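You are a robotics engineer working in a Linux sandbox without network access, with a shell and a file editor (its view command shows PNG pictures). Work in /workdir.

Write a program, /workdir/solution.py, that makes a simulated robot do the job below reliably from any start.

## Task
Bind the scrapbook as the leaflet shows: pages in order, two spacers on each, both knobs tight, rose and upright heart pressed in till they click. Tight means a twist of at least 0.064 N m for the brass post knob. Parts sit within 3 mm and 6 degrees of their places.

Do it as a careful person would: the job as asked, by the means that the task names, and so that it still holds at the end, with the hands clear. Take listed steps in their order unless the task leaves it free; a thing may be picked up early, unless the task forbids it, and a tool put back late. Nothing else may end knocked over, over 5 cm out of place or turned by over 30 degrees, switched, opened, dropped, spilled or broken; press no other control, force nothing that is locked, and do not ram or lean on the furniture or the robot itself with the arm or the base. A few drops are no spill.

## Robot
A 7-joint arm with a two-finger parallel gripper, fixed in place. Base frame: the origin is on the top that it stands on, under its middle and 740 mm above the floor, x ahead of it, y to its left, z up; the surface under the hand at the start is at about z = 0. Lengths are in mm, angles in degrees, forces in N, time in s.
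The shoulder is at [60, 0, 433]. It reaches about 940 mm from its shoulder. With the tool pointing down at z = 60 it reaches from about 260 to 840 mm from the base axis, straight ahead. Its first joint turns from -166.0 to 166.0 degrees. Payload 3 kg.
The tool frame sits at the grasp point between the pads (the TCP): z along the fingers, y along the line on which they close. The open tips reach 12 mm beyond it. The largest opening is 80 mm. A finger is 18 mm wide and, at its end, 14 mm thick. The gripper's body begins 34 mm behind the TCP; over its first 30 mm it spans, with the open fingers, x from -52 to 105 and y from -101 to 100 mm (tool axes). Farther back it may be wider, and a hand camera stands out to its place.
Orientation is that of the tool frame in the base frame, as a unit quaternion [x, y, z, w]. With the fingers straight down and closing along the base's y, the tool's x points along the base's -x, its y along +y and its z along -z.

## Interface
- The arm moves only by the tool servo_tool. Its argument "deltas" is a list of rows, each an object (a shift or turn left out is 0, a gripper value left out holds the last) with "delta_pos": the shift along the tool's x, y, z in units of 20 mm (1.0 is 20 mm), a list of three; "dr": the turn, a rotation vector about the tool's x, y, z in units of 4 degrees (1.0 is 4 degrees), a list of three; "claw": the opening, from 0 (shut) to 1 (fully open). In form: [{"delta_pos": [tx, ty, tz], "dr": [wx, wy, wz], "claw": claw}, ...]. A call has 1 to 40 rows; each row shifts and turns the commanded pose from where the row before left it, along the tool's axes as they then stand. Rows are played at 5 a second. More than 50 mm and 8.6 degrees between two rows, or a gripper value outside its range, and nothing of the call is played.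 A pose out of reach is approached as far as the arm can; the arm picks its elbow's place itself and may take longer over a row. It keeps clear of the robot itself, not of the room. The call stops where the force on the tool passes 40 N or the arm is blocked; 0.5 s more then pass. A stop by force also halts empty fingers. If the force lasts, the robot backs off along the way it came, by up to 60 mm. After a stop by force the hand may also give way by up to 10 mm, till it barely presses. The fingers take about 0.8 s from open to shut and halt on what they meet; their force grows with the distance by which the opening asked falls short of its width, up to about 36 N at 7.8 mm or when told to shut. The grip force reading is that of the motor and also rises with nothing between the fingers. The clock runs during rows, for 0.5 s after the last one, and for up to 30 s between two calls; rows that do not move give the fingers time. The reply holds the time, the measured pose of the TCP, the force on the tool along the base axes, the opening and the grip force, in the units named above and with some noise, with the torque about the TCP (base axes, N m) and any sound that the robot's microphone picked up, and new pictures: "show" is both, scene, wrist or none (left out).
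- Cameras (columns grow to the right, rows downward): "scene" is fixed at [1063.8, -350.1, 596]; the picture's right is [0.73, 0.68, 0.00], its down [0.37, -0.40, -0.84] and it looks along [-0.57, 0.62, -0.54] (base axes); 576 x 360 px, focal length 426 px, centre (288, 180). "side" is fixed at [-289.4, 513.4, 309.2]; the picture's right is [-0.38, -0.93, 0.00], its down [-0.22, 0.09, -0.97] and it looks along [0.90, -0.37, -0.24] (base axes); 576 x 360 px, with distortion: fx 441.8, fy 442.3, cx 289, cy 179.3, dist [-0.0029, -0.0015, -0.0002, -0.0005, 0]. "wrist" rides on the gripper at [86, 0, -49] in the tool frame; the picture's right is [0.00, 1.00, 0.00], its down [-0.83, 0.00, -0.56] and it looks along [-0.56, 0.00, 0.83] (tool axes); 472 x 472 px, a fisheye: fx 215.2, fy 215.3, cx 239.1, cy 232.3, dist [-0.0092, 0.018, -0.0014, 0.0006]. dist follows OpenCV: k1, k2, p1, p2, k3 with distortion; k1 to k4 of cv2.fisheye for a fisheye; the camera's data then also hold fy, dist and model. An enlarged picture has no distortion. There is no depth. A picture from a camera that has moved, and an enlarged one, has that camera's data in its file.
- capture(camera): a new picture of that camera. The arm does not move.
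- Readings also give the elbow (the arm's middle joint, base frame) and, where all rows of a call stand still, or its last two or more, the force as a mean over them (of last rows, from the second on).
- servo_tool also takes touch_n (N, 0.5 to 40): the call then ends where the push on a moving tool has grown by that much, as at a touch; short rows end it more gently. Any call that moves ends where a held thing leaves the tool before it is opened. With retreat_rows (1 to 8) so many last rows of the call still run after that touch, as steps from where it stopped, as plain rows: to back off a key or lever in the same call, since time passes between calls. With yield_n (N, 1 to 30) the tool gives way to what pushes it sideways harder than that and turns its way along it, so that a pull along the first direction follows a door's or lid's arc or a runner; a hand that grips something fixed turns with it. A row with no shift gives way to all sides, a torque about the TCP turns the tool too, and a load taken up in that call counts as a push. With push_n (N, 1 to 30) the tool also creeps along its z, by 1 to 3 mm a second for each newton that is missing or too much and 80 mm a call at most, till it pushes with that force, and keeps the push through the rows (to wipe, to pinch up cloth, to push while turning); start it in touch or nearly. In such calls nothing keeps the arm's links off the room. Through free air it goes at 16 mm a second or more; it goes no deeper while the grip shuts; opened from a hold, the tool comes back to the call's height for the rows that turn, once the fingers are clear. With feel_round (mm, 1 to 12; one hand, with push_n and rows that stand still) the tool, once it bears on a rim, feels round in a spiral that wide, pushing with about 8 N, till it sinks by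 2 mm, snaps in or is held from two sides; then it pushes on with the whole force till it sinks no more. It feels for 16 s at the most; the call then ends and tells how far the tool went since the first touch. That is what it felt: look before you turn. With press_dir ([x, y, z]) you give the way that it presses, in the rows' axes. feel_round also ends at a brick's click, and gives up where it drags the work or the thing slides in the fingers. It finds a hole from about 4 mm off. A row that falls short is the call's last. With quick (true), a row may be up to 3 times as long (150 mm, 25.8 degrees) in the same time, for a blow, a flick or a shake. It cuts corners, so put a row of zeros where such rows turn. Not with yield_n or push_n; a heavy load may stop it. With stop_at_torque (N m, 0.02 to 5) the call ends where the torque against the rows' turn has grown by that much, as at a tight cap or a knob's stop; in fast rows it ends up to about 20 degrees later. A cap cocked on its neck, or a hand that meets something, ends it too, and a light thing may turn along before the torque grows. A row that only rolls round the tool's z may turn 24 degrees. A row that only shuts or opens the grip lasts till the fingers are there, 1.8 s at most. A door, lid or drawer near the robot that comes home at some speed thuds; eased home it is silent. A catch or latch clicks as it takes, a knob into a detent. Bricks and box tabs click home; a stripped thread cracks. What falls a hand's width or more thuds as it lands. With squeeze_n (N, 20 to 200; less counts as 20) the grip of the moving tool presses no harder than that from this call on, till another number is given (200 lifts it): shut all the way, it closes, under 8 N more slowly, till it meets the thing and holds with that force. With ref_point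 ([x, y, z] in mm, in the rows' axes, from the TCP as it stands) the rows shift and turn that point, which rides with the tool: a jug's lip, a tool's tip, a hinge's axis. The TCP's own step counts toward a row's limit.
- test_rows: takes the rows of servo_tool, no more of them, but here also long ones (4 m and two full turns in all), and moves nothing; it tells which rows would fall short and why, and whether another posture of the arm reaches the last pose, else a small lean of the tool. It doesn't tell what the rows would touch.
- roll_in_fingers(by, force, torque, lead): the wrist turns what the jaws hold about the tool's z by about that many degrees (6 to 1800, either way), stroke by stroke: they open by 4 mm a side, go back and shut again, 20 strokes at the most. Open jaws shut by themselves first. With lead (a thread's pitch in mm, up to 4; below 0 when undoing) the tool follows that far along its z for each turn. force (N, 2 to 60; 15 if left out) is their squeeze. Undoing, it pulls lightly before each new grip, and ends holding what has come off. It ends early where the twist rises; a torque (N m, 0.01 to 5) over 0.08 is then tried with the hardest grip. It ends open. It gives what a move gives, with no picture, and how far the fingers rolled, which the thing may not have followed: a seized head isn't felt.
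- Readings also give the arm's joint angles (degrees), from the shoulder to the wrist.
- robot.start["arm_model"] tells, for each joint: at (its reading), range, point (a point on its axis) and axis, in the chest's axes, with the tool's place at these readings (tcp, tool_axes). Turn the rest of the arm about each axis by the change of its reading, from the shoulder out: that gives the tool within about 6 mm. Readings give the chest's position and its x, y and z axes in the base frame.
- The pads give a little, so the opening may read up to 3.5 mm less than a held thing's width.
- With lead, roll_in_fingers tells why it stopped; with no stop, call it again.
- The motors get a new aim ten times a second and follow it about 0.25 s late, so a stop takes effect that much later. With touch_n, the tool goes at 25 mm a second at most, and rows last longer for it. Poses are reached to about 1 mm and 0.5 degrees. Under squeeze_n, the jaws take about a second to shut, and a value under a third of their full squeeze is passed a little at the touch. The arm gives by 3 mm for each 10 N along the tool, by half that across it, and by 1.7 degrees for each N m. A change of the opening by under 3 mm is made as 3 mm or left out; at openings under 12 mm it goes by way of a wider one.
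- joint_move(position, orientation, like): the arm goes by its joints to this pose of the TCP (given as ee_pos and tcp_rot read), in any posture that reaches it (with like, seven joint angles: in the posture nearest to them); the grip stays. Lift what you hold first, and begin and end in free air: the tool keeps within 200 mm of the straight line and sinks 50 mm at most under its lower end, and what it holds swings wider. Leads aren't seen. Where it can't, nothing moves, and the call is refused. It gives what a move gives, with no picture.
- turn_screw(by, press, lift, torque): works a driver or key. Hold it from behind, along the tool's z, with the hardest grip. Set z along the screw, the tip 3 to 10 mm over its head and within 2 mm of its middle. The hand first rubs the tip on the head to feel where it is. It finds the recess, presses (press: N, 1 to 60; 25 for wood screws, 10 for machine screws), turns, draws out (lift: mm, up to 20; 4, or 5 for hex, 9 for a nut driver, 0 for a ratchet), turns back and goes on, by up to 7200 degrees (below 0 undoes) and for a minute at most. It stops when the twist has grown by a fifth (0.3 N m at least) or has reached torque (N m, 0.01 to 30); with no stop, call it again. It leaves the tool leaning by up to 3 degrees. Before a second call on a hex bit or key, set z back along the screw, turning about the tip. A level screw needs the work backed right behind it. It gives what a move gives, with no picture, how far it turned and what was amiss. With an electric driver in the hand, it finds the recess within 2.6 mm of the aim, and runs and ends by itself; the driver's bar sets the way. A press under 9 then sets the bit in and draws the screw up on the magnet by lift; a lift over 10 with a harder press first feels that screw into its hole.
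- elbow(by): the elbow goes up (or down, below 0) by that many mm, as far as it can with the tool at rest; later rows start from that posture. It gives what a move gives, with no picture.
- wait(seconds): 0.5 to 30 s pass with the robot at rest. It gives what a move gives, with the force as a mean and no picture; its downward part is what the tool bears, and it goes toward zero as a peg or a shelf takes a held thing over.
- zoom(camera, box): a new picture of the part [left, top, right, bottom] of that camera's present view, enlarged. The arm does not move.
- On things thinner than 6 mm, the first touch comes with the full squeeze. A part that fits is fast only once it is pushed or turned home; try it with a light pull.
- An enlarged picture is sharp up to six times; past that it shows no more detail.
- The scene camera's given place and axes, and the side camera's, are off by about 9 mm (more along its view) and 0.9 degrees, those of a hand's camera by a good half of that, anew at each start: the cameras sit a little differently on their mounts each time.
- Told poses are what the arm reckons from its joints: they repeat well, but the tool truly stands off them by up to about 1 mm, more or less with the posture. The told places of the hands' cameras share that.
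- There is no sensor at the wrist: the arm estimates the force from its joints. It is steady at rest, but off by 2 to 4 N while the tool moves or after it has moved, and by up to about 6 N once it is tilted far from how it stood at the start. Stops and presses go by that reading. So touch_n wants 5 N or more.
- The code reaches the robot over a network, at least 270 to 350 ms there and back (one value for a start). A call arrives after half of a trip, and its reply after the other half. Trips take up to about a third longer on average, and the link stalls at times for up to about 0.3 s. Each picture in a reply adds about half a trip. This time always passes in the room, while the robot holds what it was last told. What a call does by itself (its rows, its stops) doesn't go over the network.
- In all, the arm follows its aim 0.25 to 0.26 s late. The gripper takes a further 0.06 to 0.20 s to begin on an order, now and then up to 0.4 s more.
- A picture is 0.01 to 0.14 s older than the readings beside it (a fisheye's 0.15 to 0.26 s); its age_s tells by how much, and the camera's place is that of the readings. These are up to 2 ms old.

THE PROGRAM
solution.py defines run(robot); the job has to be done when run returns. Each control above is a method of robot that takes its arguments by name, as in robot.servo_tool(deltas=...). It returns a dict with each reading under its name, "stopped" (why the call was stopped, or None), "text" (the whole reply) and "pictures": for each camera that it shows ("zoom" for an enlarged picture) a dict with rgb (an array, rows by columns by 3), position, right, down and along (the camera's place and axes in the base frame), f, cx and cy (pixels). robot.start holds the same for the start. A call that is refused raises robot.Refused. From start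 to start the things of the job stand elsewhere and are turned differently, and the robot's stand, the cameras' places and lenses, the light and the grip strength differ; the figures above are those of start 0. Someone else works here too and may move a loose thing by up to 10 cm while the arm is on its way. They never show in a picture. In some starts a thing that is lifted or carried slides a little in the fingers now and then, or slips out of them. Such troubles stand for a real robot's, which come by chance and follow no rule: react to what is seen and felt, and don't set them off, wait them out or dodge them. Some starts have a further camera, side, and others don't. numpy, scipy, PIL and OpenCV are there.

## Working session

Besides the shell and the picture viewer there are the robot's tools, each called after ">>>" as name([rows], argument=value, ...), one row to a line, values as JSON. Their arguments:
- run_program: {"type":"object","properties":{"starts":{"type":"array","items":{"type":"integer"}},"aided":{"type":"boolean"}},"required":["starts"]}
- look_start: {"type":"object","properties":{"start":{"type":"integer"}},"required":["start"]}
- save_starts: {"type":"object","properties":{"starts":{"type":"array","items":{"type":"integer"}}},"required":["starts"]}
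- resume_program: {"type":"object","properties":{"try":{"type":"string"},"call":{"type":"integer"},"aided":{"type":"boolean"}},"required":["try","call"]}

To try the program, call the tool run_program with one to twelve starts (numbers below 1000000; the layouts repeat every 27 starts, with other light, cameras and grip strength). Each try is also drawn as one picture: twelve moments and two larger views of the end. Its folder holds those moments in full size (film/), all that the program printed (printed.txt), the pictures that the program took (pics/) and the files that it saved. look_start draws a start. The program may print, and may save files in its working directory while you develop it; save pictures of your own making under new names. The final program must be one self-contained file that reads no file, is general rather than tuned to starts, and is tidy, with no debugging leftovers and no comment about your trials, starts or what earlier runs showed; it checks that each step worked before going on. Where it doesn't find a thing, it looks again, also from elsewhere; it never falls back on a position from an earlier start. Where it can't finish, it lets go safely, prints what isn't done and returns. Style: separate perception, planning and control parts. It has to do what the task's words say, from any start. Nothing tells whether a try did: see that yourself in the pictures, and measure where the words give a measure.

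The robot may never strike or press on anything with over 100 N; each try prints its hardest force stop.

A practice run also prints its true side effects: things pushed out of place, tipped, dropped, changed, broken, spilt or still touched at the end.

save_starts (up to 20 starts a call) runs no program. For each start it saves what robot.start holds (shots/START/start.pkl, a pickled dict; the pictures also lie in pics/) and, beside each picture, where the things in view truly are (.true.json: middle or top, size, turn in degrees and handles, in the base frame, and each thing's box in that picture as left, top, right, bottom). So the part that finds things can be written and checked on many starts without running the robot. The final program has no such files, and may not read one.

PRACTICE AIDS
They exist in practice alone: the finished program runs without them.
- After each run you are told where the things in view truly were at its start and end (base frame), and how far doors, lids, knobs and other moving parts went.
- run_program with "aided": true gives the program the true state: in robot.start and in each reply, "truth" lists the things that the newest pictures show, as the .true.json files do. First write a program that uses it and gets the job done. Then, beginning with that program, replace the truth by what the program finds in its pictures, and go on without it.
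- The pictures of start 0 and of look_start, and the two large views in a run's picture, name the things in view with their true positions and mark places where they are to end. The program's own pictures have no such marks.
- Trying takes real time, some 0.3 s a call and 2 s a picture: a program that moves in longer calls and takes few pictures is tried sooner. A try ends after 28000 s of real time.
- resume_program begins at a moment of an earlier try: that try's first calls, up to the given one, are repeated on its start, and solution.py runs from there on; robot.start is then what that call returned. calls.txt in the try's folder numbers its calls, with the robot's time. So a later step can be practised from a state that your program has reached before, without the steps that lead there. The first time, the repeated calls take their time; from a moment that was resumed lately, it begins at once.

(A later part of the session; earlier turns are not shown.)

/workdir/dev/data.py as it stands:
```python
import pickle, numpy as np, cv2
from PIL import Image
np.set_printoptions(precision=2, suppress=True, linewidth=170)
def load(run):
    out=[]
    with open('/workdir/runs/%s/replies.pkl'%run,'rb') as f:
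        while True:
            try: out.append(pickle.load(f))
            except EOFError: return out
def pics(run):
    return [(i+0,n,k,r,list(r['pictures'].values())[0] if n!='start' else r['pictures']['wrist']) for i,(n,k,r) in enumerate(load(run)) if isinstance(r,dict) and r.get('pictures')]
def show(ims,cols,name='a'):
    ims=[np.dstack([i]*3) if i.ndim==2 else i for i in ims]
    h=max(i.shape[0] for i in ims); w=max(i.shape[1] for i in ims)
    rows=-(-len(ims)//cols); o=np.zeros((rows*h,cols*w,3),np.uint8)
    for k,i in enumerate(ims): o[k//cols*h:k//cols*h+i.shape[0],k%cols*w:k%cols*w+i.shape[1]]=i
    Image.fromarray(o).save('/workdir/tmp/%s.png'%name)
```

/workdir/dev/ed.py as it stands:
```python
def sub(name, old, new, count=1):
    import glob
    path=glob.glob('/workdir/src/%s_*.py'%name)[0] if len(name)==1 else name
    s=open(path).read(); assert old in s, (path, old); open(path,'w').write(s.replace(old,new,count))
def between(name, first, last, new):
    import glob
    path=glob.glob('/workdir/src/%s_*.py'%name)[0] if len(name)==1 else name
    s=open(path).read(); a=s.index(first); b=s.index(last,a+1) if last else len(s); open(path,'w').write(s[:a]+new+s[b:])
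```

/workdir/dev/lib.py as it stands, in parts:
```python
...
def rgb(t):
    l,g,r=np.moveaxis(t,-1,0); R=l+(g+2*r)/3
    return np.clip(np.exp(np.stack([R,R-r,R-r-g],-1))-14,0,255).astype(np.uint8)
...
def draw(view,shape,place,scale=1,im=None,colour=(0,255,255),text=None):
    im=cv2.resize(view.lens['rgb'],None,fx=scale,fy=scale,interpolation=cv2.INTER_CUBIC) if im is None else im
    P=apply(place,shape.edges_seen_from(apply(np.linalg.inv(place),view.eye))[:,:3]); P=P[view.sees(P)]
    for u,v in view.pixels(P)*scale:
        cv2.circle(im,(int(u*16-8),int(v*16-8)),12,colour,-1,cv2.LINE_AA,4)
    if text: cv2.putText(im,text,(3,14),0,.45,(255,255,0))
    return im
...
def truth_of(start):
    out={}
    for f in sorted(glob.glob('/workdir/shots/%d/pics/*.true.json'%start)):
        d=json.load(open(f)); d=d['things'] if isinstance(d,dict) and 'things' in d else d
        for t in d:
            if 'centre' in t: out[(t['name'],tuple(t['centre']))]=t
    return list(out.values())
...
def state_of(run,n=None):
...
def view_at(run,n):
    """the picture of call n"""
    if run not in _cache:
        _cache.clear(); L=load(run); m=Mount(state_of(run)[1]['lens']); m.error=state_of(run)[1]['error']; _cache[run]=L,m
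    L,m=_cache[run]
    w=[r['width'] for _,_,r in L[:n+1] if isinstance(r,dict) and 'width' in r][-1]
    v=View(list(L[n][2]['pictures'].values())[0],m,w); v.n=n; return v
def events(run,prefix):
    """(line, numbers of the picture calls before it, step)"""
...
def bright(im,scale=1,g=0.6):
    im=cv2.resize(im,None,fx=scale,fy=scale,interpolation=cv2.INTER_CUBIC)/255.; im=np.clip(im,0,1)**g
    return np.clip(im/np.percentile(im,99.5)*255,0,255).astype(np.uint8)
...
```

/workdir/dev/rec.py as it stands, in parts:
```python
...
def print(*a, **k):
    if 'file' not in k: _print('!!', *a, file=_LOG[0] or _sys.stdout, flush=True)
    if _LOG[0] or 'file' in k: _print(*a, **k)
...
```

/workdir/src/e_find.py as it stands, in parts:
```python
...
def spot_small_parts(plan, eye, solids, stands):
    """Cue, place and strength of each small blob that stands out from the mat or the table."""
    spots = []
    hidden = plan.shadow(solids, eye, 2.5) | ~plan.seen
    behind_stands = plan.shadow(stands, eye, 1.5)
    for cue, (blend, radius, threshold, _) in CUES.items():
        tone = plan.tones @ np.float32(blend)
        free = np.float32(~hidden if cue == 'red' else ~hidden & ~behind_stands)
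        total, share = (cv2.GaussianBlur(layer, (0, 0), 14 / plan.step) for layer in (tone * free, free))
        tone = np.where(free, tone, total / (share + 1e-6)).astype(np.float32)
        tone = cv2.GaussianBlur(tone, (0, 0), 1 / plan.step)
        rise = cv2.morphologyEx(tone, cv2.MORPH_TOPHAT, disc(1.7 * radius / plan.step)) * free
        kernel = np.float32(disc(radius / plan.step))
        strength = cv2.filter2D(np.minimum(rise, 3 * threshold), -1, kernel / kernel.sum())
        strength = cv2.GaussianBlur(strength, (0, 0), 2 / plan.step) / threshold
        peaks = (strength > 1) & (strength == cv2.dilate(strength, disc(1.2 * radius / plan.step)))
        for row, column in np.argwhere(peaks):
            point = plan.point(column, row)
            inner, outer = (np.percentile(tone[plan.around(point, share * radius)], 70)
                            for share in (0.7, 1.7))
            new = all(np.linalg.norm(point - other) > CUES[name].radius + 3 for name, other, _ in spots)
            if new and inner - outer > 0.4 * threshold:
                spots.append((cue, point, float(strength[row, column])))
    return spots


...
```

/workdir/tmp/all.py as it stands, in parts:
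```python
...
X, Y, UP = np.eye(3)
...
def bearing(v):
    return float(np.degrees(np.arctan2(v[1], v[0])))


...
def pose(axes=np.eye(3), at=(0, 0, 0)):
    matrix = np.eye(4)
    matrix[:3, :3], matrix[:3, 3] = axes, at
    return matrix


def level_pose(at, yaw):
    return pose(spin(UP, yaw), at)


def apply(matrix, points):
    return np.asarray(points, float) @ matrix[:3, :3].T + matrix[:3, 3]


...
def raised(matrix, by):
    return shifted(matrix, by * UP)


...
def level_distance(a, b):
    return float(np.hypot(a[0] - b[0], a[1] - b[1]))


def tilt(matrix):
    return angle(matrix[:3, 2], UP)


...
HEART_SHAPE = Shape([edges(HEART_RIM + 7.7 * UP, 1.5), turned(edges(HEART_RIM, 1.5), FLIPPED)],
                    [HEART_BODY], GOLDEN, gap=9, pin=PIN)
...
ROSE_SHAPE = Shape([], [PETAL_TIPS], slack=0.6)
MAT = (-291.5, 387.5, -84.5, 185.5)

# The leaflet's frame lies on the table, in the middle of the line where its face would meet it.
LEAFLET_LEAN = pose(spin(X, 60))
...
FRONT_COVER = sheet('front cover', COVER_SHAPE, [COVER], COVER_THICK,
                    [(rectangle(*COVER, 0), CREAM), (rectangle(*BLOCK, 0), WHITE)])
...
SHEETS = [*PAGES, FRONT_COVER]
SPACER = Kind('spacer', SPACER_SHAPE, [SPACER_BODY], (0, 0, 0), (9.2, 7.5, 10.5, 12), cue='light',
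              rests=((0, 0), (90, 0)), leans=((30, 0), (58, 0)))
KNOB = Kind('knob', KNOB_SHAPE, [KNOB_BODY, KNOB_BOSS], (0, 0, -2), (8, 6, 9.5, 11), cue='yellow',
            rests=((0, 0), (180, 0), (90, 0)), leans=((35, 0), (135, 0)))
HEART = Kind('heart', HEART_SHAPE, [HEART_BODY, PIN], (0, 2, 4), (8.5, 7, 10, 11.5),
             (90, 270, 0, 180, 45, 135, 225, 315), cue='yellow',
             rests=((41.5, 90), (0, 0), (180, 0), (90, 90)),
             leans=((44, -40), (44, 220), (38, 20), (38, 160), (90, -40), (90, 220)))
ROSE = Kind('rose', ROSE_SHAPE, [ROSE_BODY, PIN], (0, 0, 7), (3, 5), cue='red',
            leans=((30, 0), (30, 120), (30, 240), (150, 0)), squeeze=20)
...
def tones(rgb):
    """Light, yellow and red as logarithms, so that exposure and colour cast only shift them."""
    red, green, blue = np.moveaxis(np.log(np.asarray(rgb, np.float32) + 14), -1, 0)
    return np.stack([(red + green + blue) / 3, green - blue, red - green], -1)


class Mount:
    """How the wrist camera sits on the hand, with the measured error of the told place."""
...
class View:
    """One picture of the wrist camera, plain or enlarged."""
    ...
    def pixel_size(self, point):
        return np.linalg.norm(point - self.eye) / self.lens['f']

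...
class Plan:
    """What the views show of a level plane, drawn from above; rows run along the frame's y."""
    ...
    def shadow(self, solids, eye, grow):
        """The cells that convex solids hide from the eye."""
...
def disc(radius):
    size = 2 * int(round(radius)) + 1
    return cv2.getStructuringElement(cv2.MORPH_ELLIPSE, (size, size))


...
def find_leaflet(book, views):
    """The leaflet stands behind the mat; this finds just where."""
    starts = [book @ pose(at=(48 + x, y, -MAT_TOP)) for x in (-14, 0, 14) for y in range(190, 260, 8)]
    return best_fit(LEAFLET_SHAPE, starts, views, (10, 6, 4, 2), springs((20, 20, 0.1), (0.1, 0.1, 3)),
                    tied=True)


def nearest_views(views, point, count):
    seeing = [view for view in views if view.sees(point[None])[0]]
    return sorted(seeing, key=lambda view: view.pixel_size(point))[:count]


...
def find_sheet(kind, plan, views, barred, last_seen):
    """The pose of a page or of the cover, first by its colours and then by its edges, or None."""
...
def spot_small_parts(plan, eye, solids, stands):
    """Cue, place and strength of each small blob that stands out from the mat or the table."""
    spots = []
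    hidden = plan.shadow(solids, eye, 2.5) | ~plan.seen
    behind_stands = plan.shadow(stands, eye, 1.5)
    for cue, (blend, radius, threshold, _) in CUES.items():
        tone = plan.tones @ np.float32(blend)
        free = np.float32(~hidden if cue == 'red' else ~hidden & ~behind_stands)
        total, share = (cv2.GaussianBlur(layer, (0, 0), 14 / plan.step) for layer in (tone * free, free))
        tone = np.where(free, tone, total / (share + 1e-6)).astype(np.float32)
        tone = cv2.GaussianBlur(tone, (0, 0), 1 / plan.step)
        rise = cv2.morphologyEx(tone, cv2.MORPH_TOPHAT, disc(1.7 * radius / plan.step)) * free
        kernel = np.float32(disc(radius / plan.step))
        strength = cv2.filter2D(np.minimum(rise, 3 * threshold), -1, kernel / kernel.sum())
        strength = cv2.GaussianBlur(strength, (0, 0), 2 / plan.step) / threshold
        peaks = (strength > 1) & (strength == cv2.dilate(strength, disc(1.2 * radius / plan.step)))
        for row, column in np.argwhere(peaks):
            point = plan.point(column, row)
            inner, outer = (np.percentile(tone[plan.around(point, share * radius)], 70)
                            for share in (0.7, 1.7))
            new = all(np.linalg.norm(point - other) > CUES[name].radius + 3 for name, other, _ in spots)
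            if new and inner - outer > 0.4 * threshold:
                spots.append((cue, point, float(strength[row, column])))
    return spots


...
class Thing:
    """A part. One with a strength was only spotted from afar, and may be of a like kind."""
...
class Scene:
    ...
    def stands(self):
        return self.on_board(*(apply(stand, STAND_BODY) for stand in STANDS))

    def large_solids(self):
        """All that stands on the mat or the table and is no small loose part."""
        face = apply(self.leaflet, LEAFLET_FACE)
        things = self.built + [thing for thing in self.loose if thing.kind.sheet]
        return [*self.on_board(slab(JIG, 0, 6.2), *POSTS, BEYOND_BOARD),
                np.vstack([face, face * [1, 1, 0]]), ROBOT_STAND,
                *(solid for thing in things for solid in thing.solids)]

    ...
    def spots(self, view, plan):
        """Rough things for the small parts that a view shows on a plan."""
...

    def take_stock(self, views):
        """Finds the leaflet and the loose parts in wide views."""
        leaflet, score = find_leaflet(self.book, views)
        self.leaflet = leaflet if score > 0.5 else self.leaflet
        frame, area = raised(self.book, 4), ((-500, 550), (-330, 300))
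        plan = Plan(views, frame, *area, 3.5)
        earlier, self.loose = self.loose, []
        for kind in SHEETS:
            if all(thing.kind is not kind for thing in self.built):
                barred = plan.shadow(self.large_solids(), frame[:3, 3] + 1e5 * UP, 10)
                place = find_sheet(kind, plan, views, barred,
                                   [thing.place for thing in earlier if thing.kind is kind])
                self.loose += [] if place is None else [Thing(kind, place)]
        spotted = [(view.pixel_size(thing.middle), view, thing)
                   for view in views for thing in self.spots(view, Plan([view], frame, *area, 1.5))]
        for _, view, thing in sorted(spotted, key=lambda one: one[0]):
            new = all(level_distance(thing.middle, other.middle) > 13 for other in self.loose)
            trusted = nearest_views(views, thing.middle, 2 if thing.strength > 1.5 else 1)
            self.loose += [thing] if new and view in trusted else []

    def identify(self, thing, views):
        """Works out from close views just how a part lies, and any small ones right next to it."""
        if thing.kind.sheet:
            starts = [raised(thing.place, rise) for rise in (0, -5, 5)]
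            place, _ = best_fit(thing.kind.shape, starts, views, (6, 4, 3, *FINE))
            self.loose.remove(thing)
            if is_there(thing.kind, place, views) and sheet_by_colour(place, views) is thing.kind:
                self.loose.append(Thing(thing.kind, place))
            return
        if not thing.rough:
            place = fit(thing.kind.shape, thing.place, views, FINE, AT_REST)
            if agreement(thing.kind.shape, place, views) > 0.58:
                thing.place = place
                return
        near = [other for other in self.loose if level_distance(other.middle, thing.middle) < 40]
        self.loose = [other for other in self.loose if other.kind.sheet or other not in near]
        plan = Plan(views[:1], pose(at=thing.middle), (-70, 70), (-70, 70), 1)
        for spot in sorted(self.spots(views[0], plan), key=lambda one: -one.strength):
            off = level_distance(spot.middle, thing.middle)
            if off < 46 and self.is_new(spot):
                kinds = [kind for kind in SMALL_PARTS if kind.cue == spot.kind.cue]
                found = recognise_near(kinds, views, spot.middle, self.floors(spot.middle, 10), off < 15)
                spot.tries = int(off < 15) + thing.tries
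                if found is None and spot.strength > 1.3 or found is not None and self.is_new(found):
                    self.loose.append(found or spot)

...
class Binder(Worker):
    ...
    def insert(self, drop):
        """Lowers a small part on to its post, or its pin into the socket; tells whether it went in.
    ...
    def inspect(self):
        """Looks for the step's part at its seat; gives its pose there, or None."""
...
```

```bash
cd /workdir; cat > dev/u4.py <<'E'
import sys; sys.path.insert(0,'dev')
from lib import *
NAMES={'pearl spacer':SPACER,'brass post knob':KNOB,'red paper rose':ROSE,'heart charm':HEART}
for run in sorted(glob.glob('runs/02[12]_*'),key=lambda r:int(r.split('start')[1])):
    run=os.path.basename(run); s=int(run.split('start')[1]); S,d=state_of(run); inv=np.linalg.inv(S.book)
    T=[(NAMES[t['name']],np.array(t['centre'])) for t in truth_of(s) if t['name'] in NAMES]
    small=[t for t in S.loose if not t.kind.sheet]
    miss=[(k.name,c.astype(int).tolist(),np.round(apply(inv,c)).astype(int).tolist()) for k,c in T if not any(t.kind is k and not t.rough and np.linalg.norm(t.middle-c)<7 for t in small)]
    extra=[(t.kind.name,np.round(t.middle).astype(int).tolist(),t.strength and round(t.strength,1),round(tilt(t.place))) for t in small if t.kind is not HEART and (t.rough or not any(t.kind is k and np.linalg.norm(t.middle-c)<7 for k,c in T))]
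    H=[t for t in small if t.kind is HEART]
    log=open('runs/%s/log.txt'%run).read()
    tr=re.findall(r'EXAMINE (\w+) \[(.*?)\] ([\d.]+)\n(?:(?!EXAMINE).*\n)*?trouble',log)
    print(s,'heart',[(np.round(apply(inv,h.middle)).astype(int).tolist(),round(tilt(h.place)),round(bearing(h.place[2,:2]))) for h in H],'MISS',miss,'EXTRA',extra,'TROUBLE',[(np.round(apply(inv,np.array(b.split(),float))).astype(int).tolist(),c) for a,b,c in tr])
E
python dev/u4.py
```

```text
1 heart [([167, 165, 8], 41, -90)] MISS [] EXTRA [('spacer', [194, 74, 17], 1.4, 0)] TROUBLE [([145, 198, -5], '1.88')]
4 heart [([163, 121, 8], 42, -90)] MISS [('spacer', [329, 398, 4], [-193, 203, -7])] EXTRA [('spacer', [495, 337, 17], 2.8, 0)] TROUBLE [([-193, 203, -5], '1.98')]
5 heart [([214, 151, 8], 42, -90)] MISS [('spacer', [594, -406, 15], [-66, 161, 4])] EXTRA [('spacer', [373, -172, 17], 1.5, 0)] TROUBLE [([-66, 165, 6], '2.33')]
6 heart [([151, 144, 8], 42, -90)] MISS [('spacer', [84, 306, 15], [-247, 63, 4])] EXTRA [('spacer', [85, 306, 17], 1.8, 0)] TROUBLE [([-96, -72, 6], '1.85')]
7 heart [([188, 159, 8], 41, -90)] MISS [('spacer', [382, 410, 15], [-40, 166, 4])] EXTRA [] TROUBLE [([-40, 166, 6], '2.32')]
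8 heart [([183, 129, 9], 33, -54)] MISS [] EXTRA [] TROUBLE [([103, -75, 6], '1.89')]
10 heart [([173, 214, -7], 180, 30)] MISS [('spacer', [350, 355, 15], [-172, 159, 4])] EXTRA [] TROUBLE [([-171, 159, 6], '2.03')]
11 heart [([162, 133, 8], 41, -90)] MISS [] EXTRA [] TROUBLE []
12 heart [([198, 136, 8], 41, -90)] MISS [] EXTRA [('spacer', [765, 143, 4], None, 0)] TROUBLE [([194, 167, 6], '1.71')]
13 heart [([179, 193, -2], 109, -89)] MISS [] EXTRA [('spacer', [524, 358, 17], 2.7, 0), ('spacer', [415, 356, 18], None, 91)] TROUBLE [([52, 179, 6], '1.83'), ([-5, 193, -5], '2.83')]
14 heart [([199, 143, 8], 41, -90)] MISS [('spacer', [369, 310, 15], [-103, 165, 4])] EXTRA [] TROUBLE [([-103, 166, 6], '2.18')]
15 heart [([256, 158, 8], 42, -90)] MISS [] EXTRA [] TROUBLE []
16 heart [([203, 116, 8], 41, -90)] MISS [('spacer', [496, 283, 7], [-22, -95, -4])] EXTRA [] TROUBLE []
17 heart [([277, 174, 8], 42, -90)] MISS [] EXTRA [] TROUBLE []
18 heart [([184, 157, 11], 19, -89)] MISS [] EXTRA [] TROUBLE []
19 heart [] MISS [('spacer', [476, 130, 4], [4, -116, -7])] EXTRA [('spacer', [475, 131, 6], 1.9, 0)] TROUBLE []
```

```bash
cd /workdir; cat > dev/u5.py <<'E'
import sys; sys.path.insert(0,'dev')
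from lib import *
def exams(run):
    out=[]; P=[]; cur=None
    for l in open('runs/%s/log.txt'%run):
        m=re.match(r'EXAMINE (\w+) \[(.*?)\] ([\d.]+)',l)
        if m: cur=dict(kind=m.group(1),at=np.array(m.group(2).split(),float),strength=float(m.group(3)),P=[],trouble=False); out.append(cur)
        m=re.match(r'  #(\d+) w\d+ zoom',l)
        if m and cur: cur['P'].append(int(m.group(1)))
        if l.startswith('trouble') and cur: cur['trouble']=True
    return out
if __name__=='__main__':
  ims=[]
  for run in ('021_start4','021_start5','021_start7','022_start10','021_start14'):
    S,d=state_of(run,30)
    for e in exams(run):
        if not e['trouble']: continue
        V=[view_at(run,n) for n in e['P']]
        plan=Plan(V[:1],pose(at=e['at']),(-70,70),(-70,70),1)
        hid=plan.shadow(S.large_solids(),V[0].eye,2.5)|~plan.seen
        print(run,[(c,np.round(p-e['at']).tolist(),round(s,2)) for c,p,s in spot_small_parts(plan,V[0].eye,S.large_solids(),S.stands())])
        im=rgb(plan.tones); im[hid]=im[hid]//2
        ims+=[cv2.resize(V[0].lens['rgb'],(300,300)),cv2.resize(im[::-1],(300,300))]
  show(ims[::2]+ims[1::2],5)
E
python dev/u5.py
```

```text
021_start4 [('light', [-49.0, 9.0, 0.0], 1.96)]
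021_start5 [('light', [69.0, -6.0, 0.0], 1.58), ('light', [-1.0, -4.0, 0.0], 2.18)]
021_start7 [('light', [-49.0, 5.0, 0.0], 2.15)]
022_start10 [('light', [-57.0, -70.0, 0.0], 1.82), ('light', [27.0, -39.0, 0.0], 1.93)]
021_start14 [('light', [44.0, -57.0, 0.0], 1.83), ('light', [55.0, -22.0, 0.0], 1.98), ('light', [0.0, 1.0, 0.0], 2.02)]
```

View /workdir/tmp/a.png

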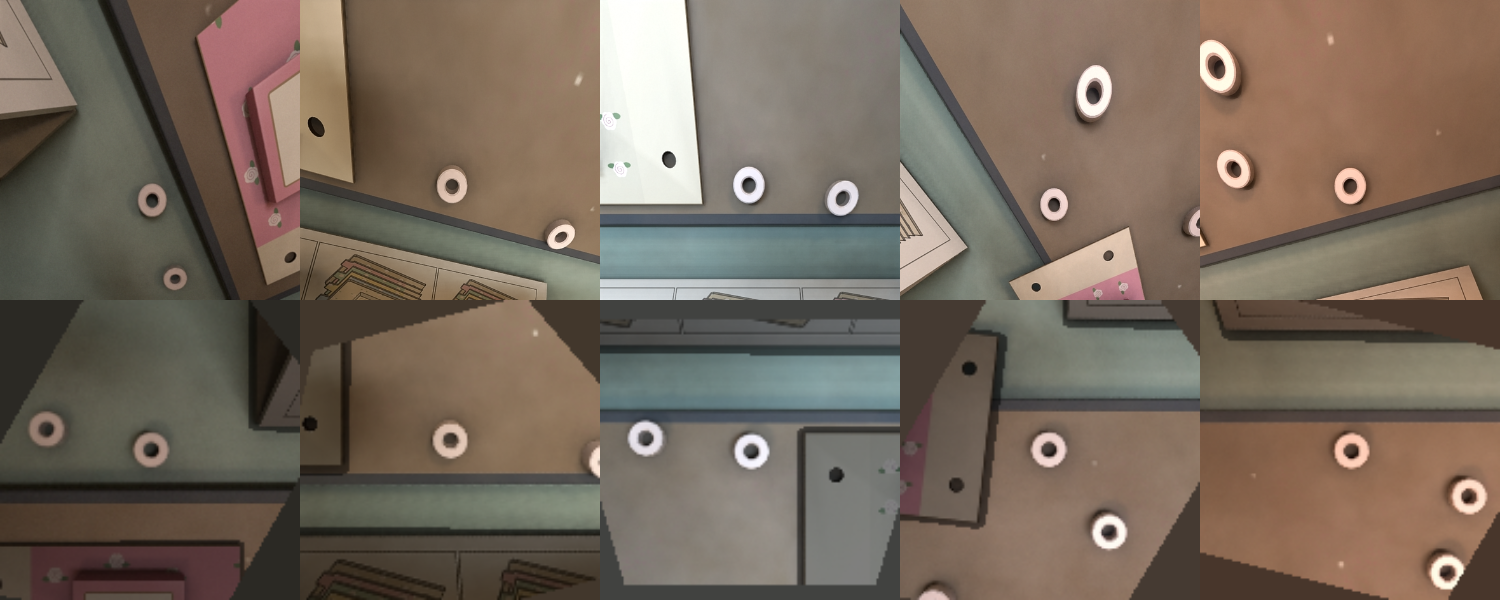

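```bash
cd /workdir; cat > dev/u6.py <<'E'
import sys; sys.path.insert(0,'dev')
from u5 import *
import inspect
src=inspect.getsource(spot_small_parts).replace("            if new and inner","            print('   ',cue,np.round(point-plan.frame[:3,3]),round(float(strength[row,column]),2),round(float(inner-outer),3),new)\n            if new and inner").replace("        for row, column in np","        print(cue,'centre strength',strength[66:75,66:75].max().round(2))\n        for row, column in np")
exec(src)
for run in ('021_start4','021_start5','021_start7','022_start10','021_start14'):
    S,d=state_of(run,30)
    for e in exams(run):
        if not e['trouble']: continue
        V=[view_at(run,n) for n in e['P']]
        plan=Plan(V[:1],pose(at=e['at']),(-70,70),(-70,70),1); print(run,e)
        spot_small_parts(plan,V[0].eye,S.large_solids(),S.stands())
E
python dev/u6.py; grep -B9 "^trouble" runs/021_start5/log.txt runs/021_start14/log.txt | grep -v "test_rows\| go " | cut -c1-170
```

```text
021_start4 {'kind': 'spacer', 'at': array([329., 398.,   6.]), 'strength': 1.98, 'P': [96, 99], 'trouble': True}
red centre strength 0.19
yellow centre strength 0.11
light centre strength 2.23
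    light [ 0. -8.  0.] 2.32 0.056 True
    light [-49.   9.   0.] 1.96 0.522 True
021_start5 {'kind': 'spacer', 'at': array([ 594., -410.,   17.]), 'strength': 2.33, 'P': [48, 51], 'trouble': True}
red centre strength 0.07
yellow centre strength 0.42
light centre strength 2.18
    light [69. -6.  0.] 1.58 0.517 True
    light [-1. -4.  0.] 2.18 0.125 True
021_start7 {'kind': 'spacer', 'at': array([382., 410.,  17.]), 'strength': 2.32, 'P': [48, 51], 'trouble': True}
red centre strength 0.09
yellow centre strength 0.29
light centre strength 2.12
    light [-49.   5.   0.] 2.15 0.581 True
    light [0. 5. 0.] 2.13 0.059 True
    light [-70.  29.   0.] 1.03 0.048 True
022_start10 {'kind': 'spacer', 'at': array([351., 355.,  17.]), 'strength': 2.03, 'P': [66, 69], 'trouble': True}
red centre strength 0.12
yellow centre strength 0.3
light centre strength 1.93
    light [-57. -70.   0.] 1.82 0.554 True
    light [ 27. -39.   0.] 1.93 0.519 True
    light [-2. 11.  0.] 2.09 0.026 True
    light [-11.  69.   0.] 1.2 0.045 True
021_start14 {'kind': 'spacer', 'at': array([369., 311.,  17.]), 'strength': 2.18, 'P': [78, 81], 'trouble': True}
red centre strength 0.13
yellow centre strength 0.36
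light centre strength 2.02
    light [ 44. -57.   0.] 1.83 0.416 True
    light [ 55. -22.   0.] 1.98 0.425 True
    light [0. 1. 0.] 2.02 0.453 True
    light [52.  7.  0.] 1.19 -0.009 True
runs/021_start5/log.txt-< recognise spacer [665.8, -416.3, 15.2] t0.0 y72.1 (1.8s)
runs/021_start5/log.txt-< is_there True spacer [665.8, -416.3, 15.2] t0.0 y72.1 [0.69, 0.74] 
runs/021_start5/log.txt-EXAMINE spacer [ 594. -410.   17.] 2.33
runs/021_start5/log.txt-  #48 w201 zoom box=[150, 33, 325, 208] 1.65 times; it has an f, cx and cy of its own
runs/021_start5/log.txt-  #51 w205 zoom box=[154, 174, 323, 342] 2.39 times; it has an f, cx and cy of its own
runs/021_start5/log.txt:trouble a spacer is not where it was
--
runs/021_start14/log.txt-< recognise spacer [413.1, 254.3, 15.8] t0.0 y93.6 
runs/021_start14/log.txt-< is_there True spacer [413.1, 254.3, 15.8] t0.0 y93.6 [0.68, 0.81] 
runs/021_start14/log.txt-EXAMINE spacer [369. 311.  17.] 2.18
runs/021_start14/log.txt-  #78 w285 zoom box=[164, 46, 313, 196] 2.05 times; it has an f, cx and cy of its own
runs/021_start14/log.txt-  #81 w288 zoom box=[153, 174, 322, 343] 2.39 times; it has an f, cx and cy of its own
runs/021_start14/log.txt:trouble a spacer is not where it was
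```

```bash
cd /workdir; cat > dev/u7.py <<'E'
import sys; sys.path.insert(0,'dev')
from lib import *
from u5 import exams
NAMES={'pearl spacer':SPACER,'brass post knob':KNOB,'red paper rose':ROSE}
def build():
    D=[]
    for run in sorted(glob.glob('runs/02[12]_*'),key=lambda r:int(r.split('start')[1])):
        run=os.path.basename(run); s=int(run.split('start')[1]); S,d=state_of(run)
        T=[(NAMES[t['name']].cue,np.array(t['centre'])) for t in truth_of(s) if t['name'] in NAMES]+[('yellow',t.middle) for t in S.loose if t.kind is HEART]
        if s==12: T.append(('light',np.array([765,143,4.])))
        def pack(v,frame,area,step):
            p=Plan([v],frame,*area,step); return dict(frame=frame,corner=p.corner,step=step,tones=p.tones.astype(np.float16),seen=p.seen,eye=v.eye)
        close=[(e['at'],pack(view_at(run,e['P'][0]),pose(at=e['at']),((-70,70),(-70,70)),1)) for e in exams(run) if e['P']]
        P=events(run,'< take_stock')[0][1][-3:]
        D.append(dict(run=run,s=s,T=T,close=close,wide=[(view_at(run,n).lens,view_at(run,n).width) for n in P]))
    pickle.dump(D,open('tmp/spots.pkl','wb'))
def unpack(d):
    p=Plan.__new__(Plan); p.frame,p.corner,p.step,p.tones,p.seen=d['frame'],d['corner'],d['step'],d['tones'].astype(np.float32),d['seen']; return p
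class E: pass
def score(wide=True,verbose=True):
    D=pickle.load(open('tmp/spots.pkl','rb')); errs=[]; miss=[]; false=[]; wm=[]; wf=[]; st=[]
    for d in D:
        S,sd=state_of(d['run']); S.loose=[t for t in S.loose if t.kind.sheet]; inv=np.linalg.inv(S.book)
        if d['s']==13: S.loose.append(Thing(FRONT_COVER,level_pose((424,395,11),0)))
        for at,pd in d['close']:
            v=E(); v.eye=pd['eye']; sp=S.spots(v,unpack(pd))
            for cue,c in d['T']:
                if level_distance(c,at)<15:
                    e=min([level_distance(x.middle,c) for x in sp if x.kind.cue==cue],default=99)
                    errs.append(e) if e<9 else miss.append((d['s'],cue,c.astype(int).tolist()))
            false+=[(d['s'],x.kind.cue,np.round(apply(inv,x.middle)[:2]).astype(int).tolist(),round(x.strength,1)) for x in sp if level_distance(x.middle,at)<46 and min(level_distance(x.middle,c) for _,c in d['T'])>9]
        if wide:
            m=Mount(sd['lens']); m.error=sd['error']; V=[View(l,m,w) for l,w in d['wide']]
            S.spot_all(V); sp=[t for t in S.loose if not t.kind.sheet]
            for cue,c in d['T']:
                hit=[x for x in sp if x.kind.cue==cue and level_distance(x.middle,c)<12]
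                st.append(round(hit[0].strength,1)) if hit else wm.append((d['s'],cue,np.round(apply(inv,c)).astype(int).tolist()))
            wf+=[(d['s'],x.kind.cue[0],*np.round(apply(inv,x.middle)[:2]).astype(int).tolist(),round(x.strength,1)) for x in sp if min(level_distance(x.middle,c) for _,c in d['T'])>12]
    print('close: n',len(errs),'err',np.percentile(errs,(50,90,100)).round(1),'miss',miss,'\n false',false)
    if wide: print('wide: strengths',np.percentile(st,(0,5,50)),'miss',wm,'\n false',wf)
if __name__=='__main__':
    if not os.path.exists('tmp/spots.pkl'): build()
    score()
E
cat > tmp/ed1.py <<'E'
import sys; sys.path.insert(0,'dev')
from ed import *
between('e',"    def take_stock(self, views):","    def identify",'''    def take_stock(self, views):
        """Finds the leaflet and the loose parts in wide views."""
        leaflet, score = find_leaflet(self.book, views)
        self.leaflet = leaflet if score > 0.5 else self.leaflet
        frame = raised(self.book, 4)
        plan = Plan(views, frame, *AREA, 3.5)
        earlier, self.loose = self.loose, []
        for kind in SHEETS:
            if all(thing.kind is not kind for thing in self.built):
                barred = plan.shadow(self.large_solids(), frame[:3, 3] + 1e5 * UP, 10)
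                place = find_sheet(kind, plan, views, barred,
                                   [thing.place for thing in earlier if thing.kind is kind])
                self.loose += [] if place is None else [Thing(kind, place)]
        self.spot_all(views)

    def spot_all(self, views):
        """Adds the small parts that wide views show, each as the nearest view has it."""
        spotted = [(view.pixel_size(thing.middle), view, thing) for view in views
                   for thing in self.spots(view, Plan([view], raised(self.book, 4), *AREA, 1.5))]
        for _, view, thing in sorted(spotted, key=lambda one: one[0]):
            new = all(level_distance(thing.middle, other.middle) > 13 for other in self.loose)
            trusted = nearest_views(views, thing.middle, 2 if thing.strength > 1.5 else 1)
            self.loose += [thing] if new and view in trusted else []

''')
sub('b',"MAT = (-291.5, 387.5, -84.5, 185.5)\n","MAT = (-291.5, 387.5, -84.5, 185.5)\nAREA = ((-500, 550), (-330, 300))  # where loose parts are looked for\n")
E
python tmp/ed1.py; time python dev/u7.py
```

```text
close: n 174 err [1.  2.2 8. ] miss [(4, 'light', [329, 398, 4]), (7, 'light', [382, 410, 15]), (10, 'light', [350, 355, 15])] 
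 false [(1, 'light', [-277, -71], 1.4), (1, 'light', [144, 198], 2.0), (4, 'light', [-29, 142], 2.8), (4, 'light', [-28, 142], 2.8), (5, 'light', [155, -74], 1.5), (6, 'light', [-96, -72], 1.9), (8, 'light', [104, -76], 1.9), (12, 'light', [-65, 196], 1.6), (12, 'light', [76, -75], 1.5), (12, 'light', [195, 166], 1.7), (12, 'light', [205, 197], 1.4), (12, 'light', [182, 197], 1.4), (14, 'light', [-276, -71], 1.2), (15, 'light', [164, -14], 1.2), (17, 'light', [57, -75], 1.2), (19, 'light', [-9, -74], 1.3)]
wide: strengths [1.1 1.4 2.1] miss [(16, 'light', [-22, -95, -4])] 
 false [(1, 'l', -277, -71, 1.1), (14, 'l', -277, -71, 1.1), (19, 'y', 175, 155, 1.1)]
real	0m37.981s
user	0m35.817s
sys	0m2.301s
```

```bash
cd /workdir; cat > tmp/ed1.py <<'E'
import sys; sys.path.insert(0,'dev')
from ed import *
sub('e',"""        tone = cv2.GaussianBlur(tone, (0, 0), 1 / plan.step)
""","""        tone = cv2.GaussianBlur(tone, (0, 0), 1 / plan.step)
        tone = cv2.morphologyEx(tone, cv2.MORPH_CLOSE, disc(6 / plan.step))  # fills holes and dark seams
""")
E
python tmp/ed1.py; python dev/u7.py; sed -i 's|disc(6 / plan.step))  # fills|disc(8 / plan.step))  # fills|' src/e_find.py; python dev/u7.py
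cat > dev/u8.py <<'E'
import sys; sys.path.insert(0,'dev')
from lib import *
from u5 import exams
ims=[]
for run,at in (('022_start19',(175,155)),('021_start13',(179,193)),('021_start18',(184,157)),('021_start8',(183,129))):
    S,d=state_of(run); p=apply(S.book,(*at,0))
    for e in exams(run):
        if level_distance(e['at'],p)<20:
            print(run,e); H=[t for t in S.loose if t.kind is HEART]
            for n in e['P']:
                v=view_at(run,n); im=bright(v.lens['rgb']); ims.append(cv2.resize(draw(v,HEART_SHAPE,H[0].place,1,im) if H else im,(380,380)))
show(ims,4)
E
python dev/u8.py
```

```text
close: n 177 err [1.  2.  4.4] miss [] 
 false [(4, 'light', [-29, 144], 1.6), (4, 'light', [-28, 144], 1.5)]
wide: strengths [1.1 1.4 2.3] miss [(11, 'light', [35, -140, -7]), (16, 'light', [-22, -95, -4])] 
 false [(19, 'y', 175, 155, 1.1)]
close: n 177 err [1.  2.  4.4] miss [] 
 false [(4, 'light', [-29, 144], 1.6), (4, 'light', [-28, 144], 1.5)]
wide: strengths [1.1 1.4 2.2] miss [(11, 'light', [35, -140, -7]), (16, 'light', [-22, -95, -4])] 
 false [(19, 'y', 175, 155, 1.1)]
022_start19 {'kind': 'knob', 'at': array([646., 402.,  21.]), 'strength': 1.13, 'P': [36, 39], 'trouble': False}
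021_start13 {'kind': 'knob', 'at': array([602., 439.,  10.]), 'strength': 2.47, 'P': [114, 117], 'trouble': False}
021_start18 {'kind': 'knob', 'at': array([ 405., -606.,   21.]), 'strength': 2.24, 'P': [90, 93], 'trouble': False}
021_start8 {'kind': 'knob', 'at': array([504., -19.,  21.]), 'strength': 2.49, 'P': [84, 87], 'trouble': False}
```

View /workdir/tmp/a.png

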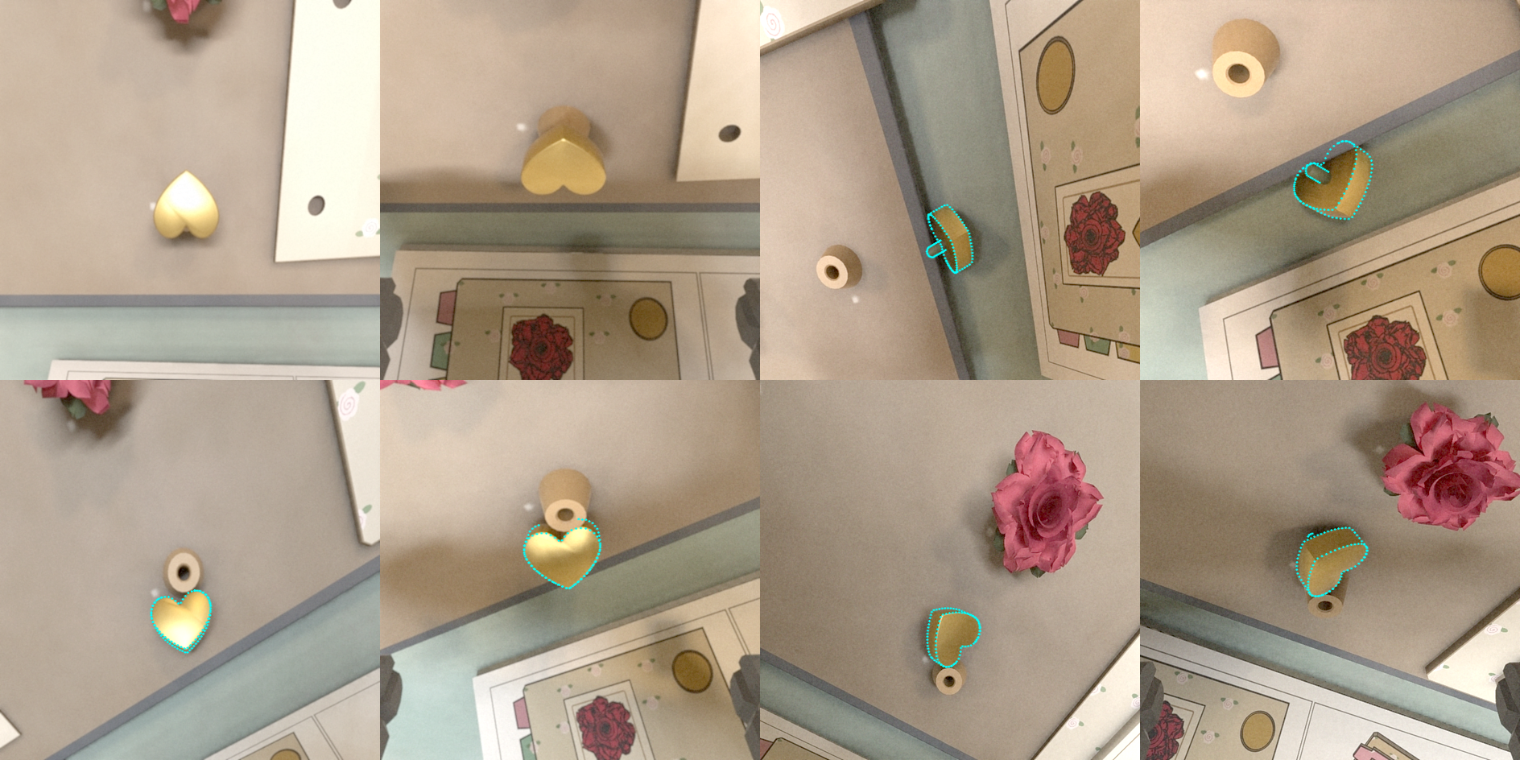

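```bash
cd /workdir; sed -i 's|disc(8 / plan.step))  # fills|disc(6 / plan.step))  # fills|' src/e_find.py; sed -i "s|free = np.float32(~hidden if cue == 'red' else ~hidden \& ~behind_stands)|free = np.float32(~hidden \& ~behind_stands if cue == 'light' else ~hidden)|" src/e_find.py; python dev/u7.py
cat > dev/u8.py <<'E'
import sys; sys.path.insert(0,'dev')
from u7 import *
import inspect
D=pickle.load(open('tmp/spots.pkl','rb')); ims=[]
for s,at in ((11,(35,-140,-7)),(16,(-22,-95,-4)),(13,(48,151,0))):
    d=[d for d in D if d['s']==s][0]; S,sd=state_of(d['run']); S.loose=[t for t in S.loose if t.kind.sheet]
    m=Mount(sd['lens']); m.error=sd['error']; V=[View(l,m,w) for l,w in d['wide']]; p=apply(S.book,at)
    for v in V:
        r=60 if s!=13 else 130
        plan=Plan([v],pose(S.book[:3,:3],p),(-r,r),(-r,r),1.5)
        print(s,round(v.pixel_size(p),2),[(c,np.round(q-p).tolist(),round(k,2)) for c,q,k in spot_small_parts(plan,v.eye,S.large_solids(),S.stands())] if s!=13 else '')
        ims.append(cv2.resize(rgb(plan.tones)[::-1],(220,220)))
show(ims,9)
E
python dev/u8.py
```

```text
close: n 177 err [1.  2.  4.4] miss [] 
 false [(4, 'light', [-29, 144], 1.6), (4, 'light', [-28, 144], 1.5), (13, 'yellow', [176, 149], 1.2), (16, 'yellow', [178, 143], 1.1), (19, 'yellow', [177, 149], 2.0)]
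wide: strengths [1.1 1.4 2.3] miss [(11, 'light', [35, -140, -7]), (16, 'light', [-22, -95, -4])] 
 false [(5, 'y', 178, 143, 1.3), (10, 'y', 177, 141, 1.2), (13, 'y', 178, 141, 1.0), (16, 'y', 178, 142, 1.2), (17, 'y', 179, 141, 1.1), (19, 'y', 176, 148, 2.7)]
11 2.01 []
11 1.63 []
11 2.02 [('light', [-4.0, -3.0, 0.0], 1.75)]
16 2.07 []
16 1.57 []
16 1.69 [('light', [-1.0, 1.0, 0.0], 1.13)]
13 1.98 
13 1.68 
13 1.99 
```

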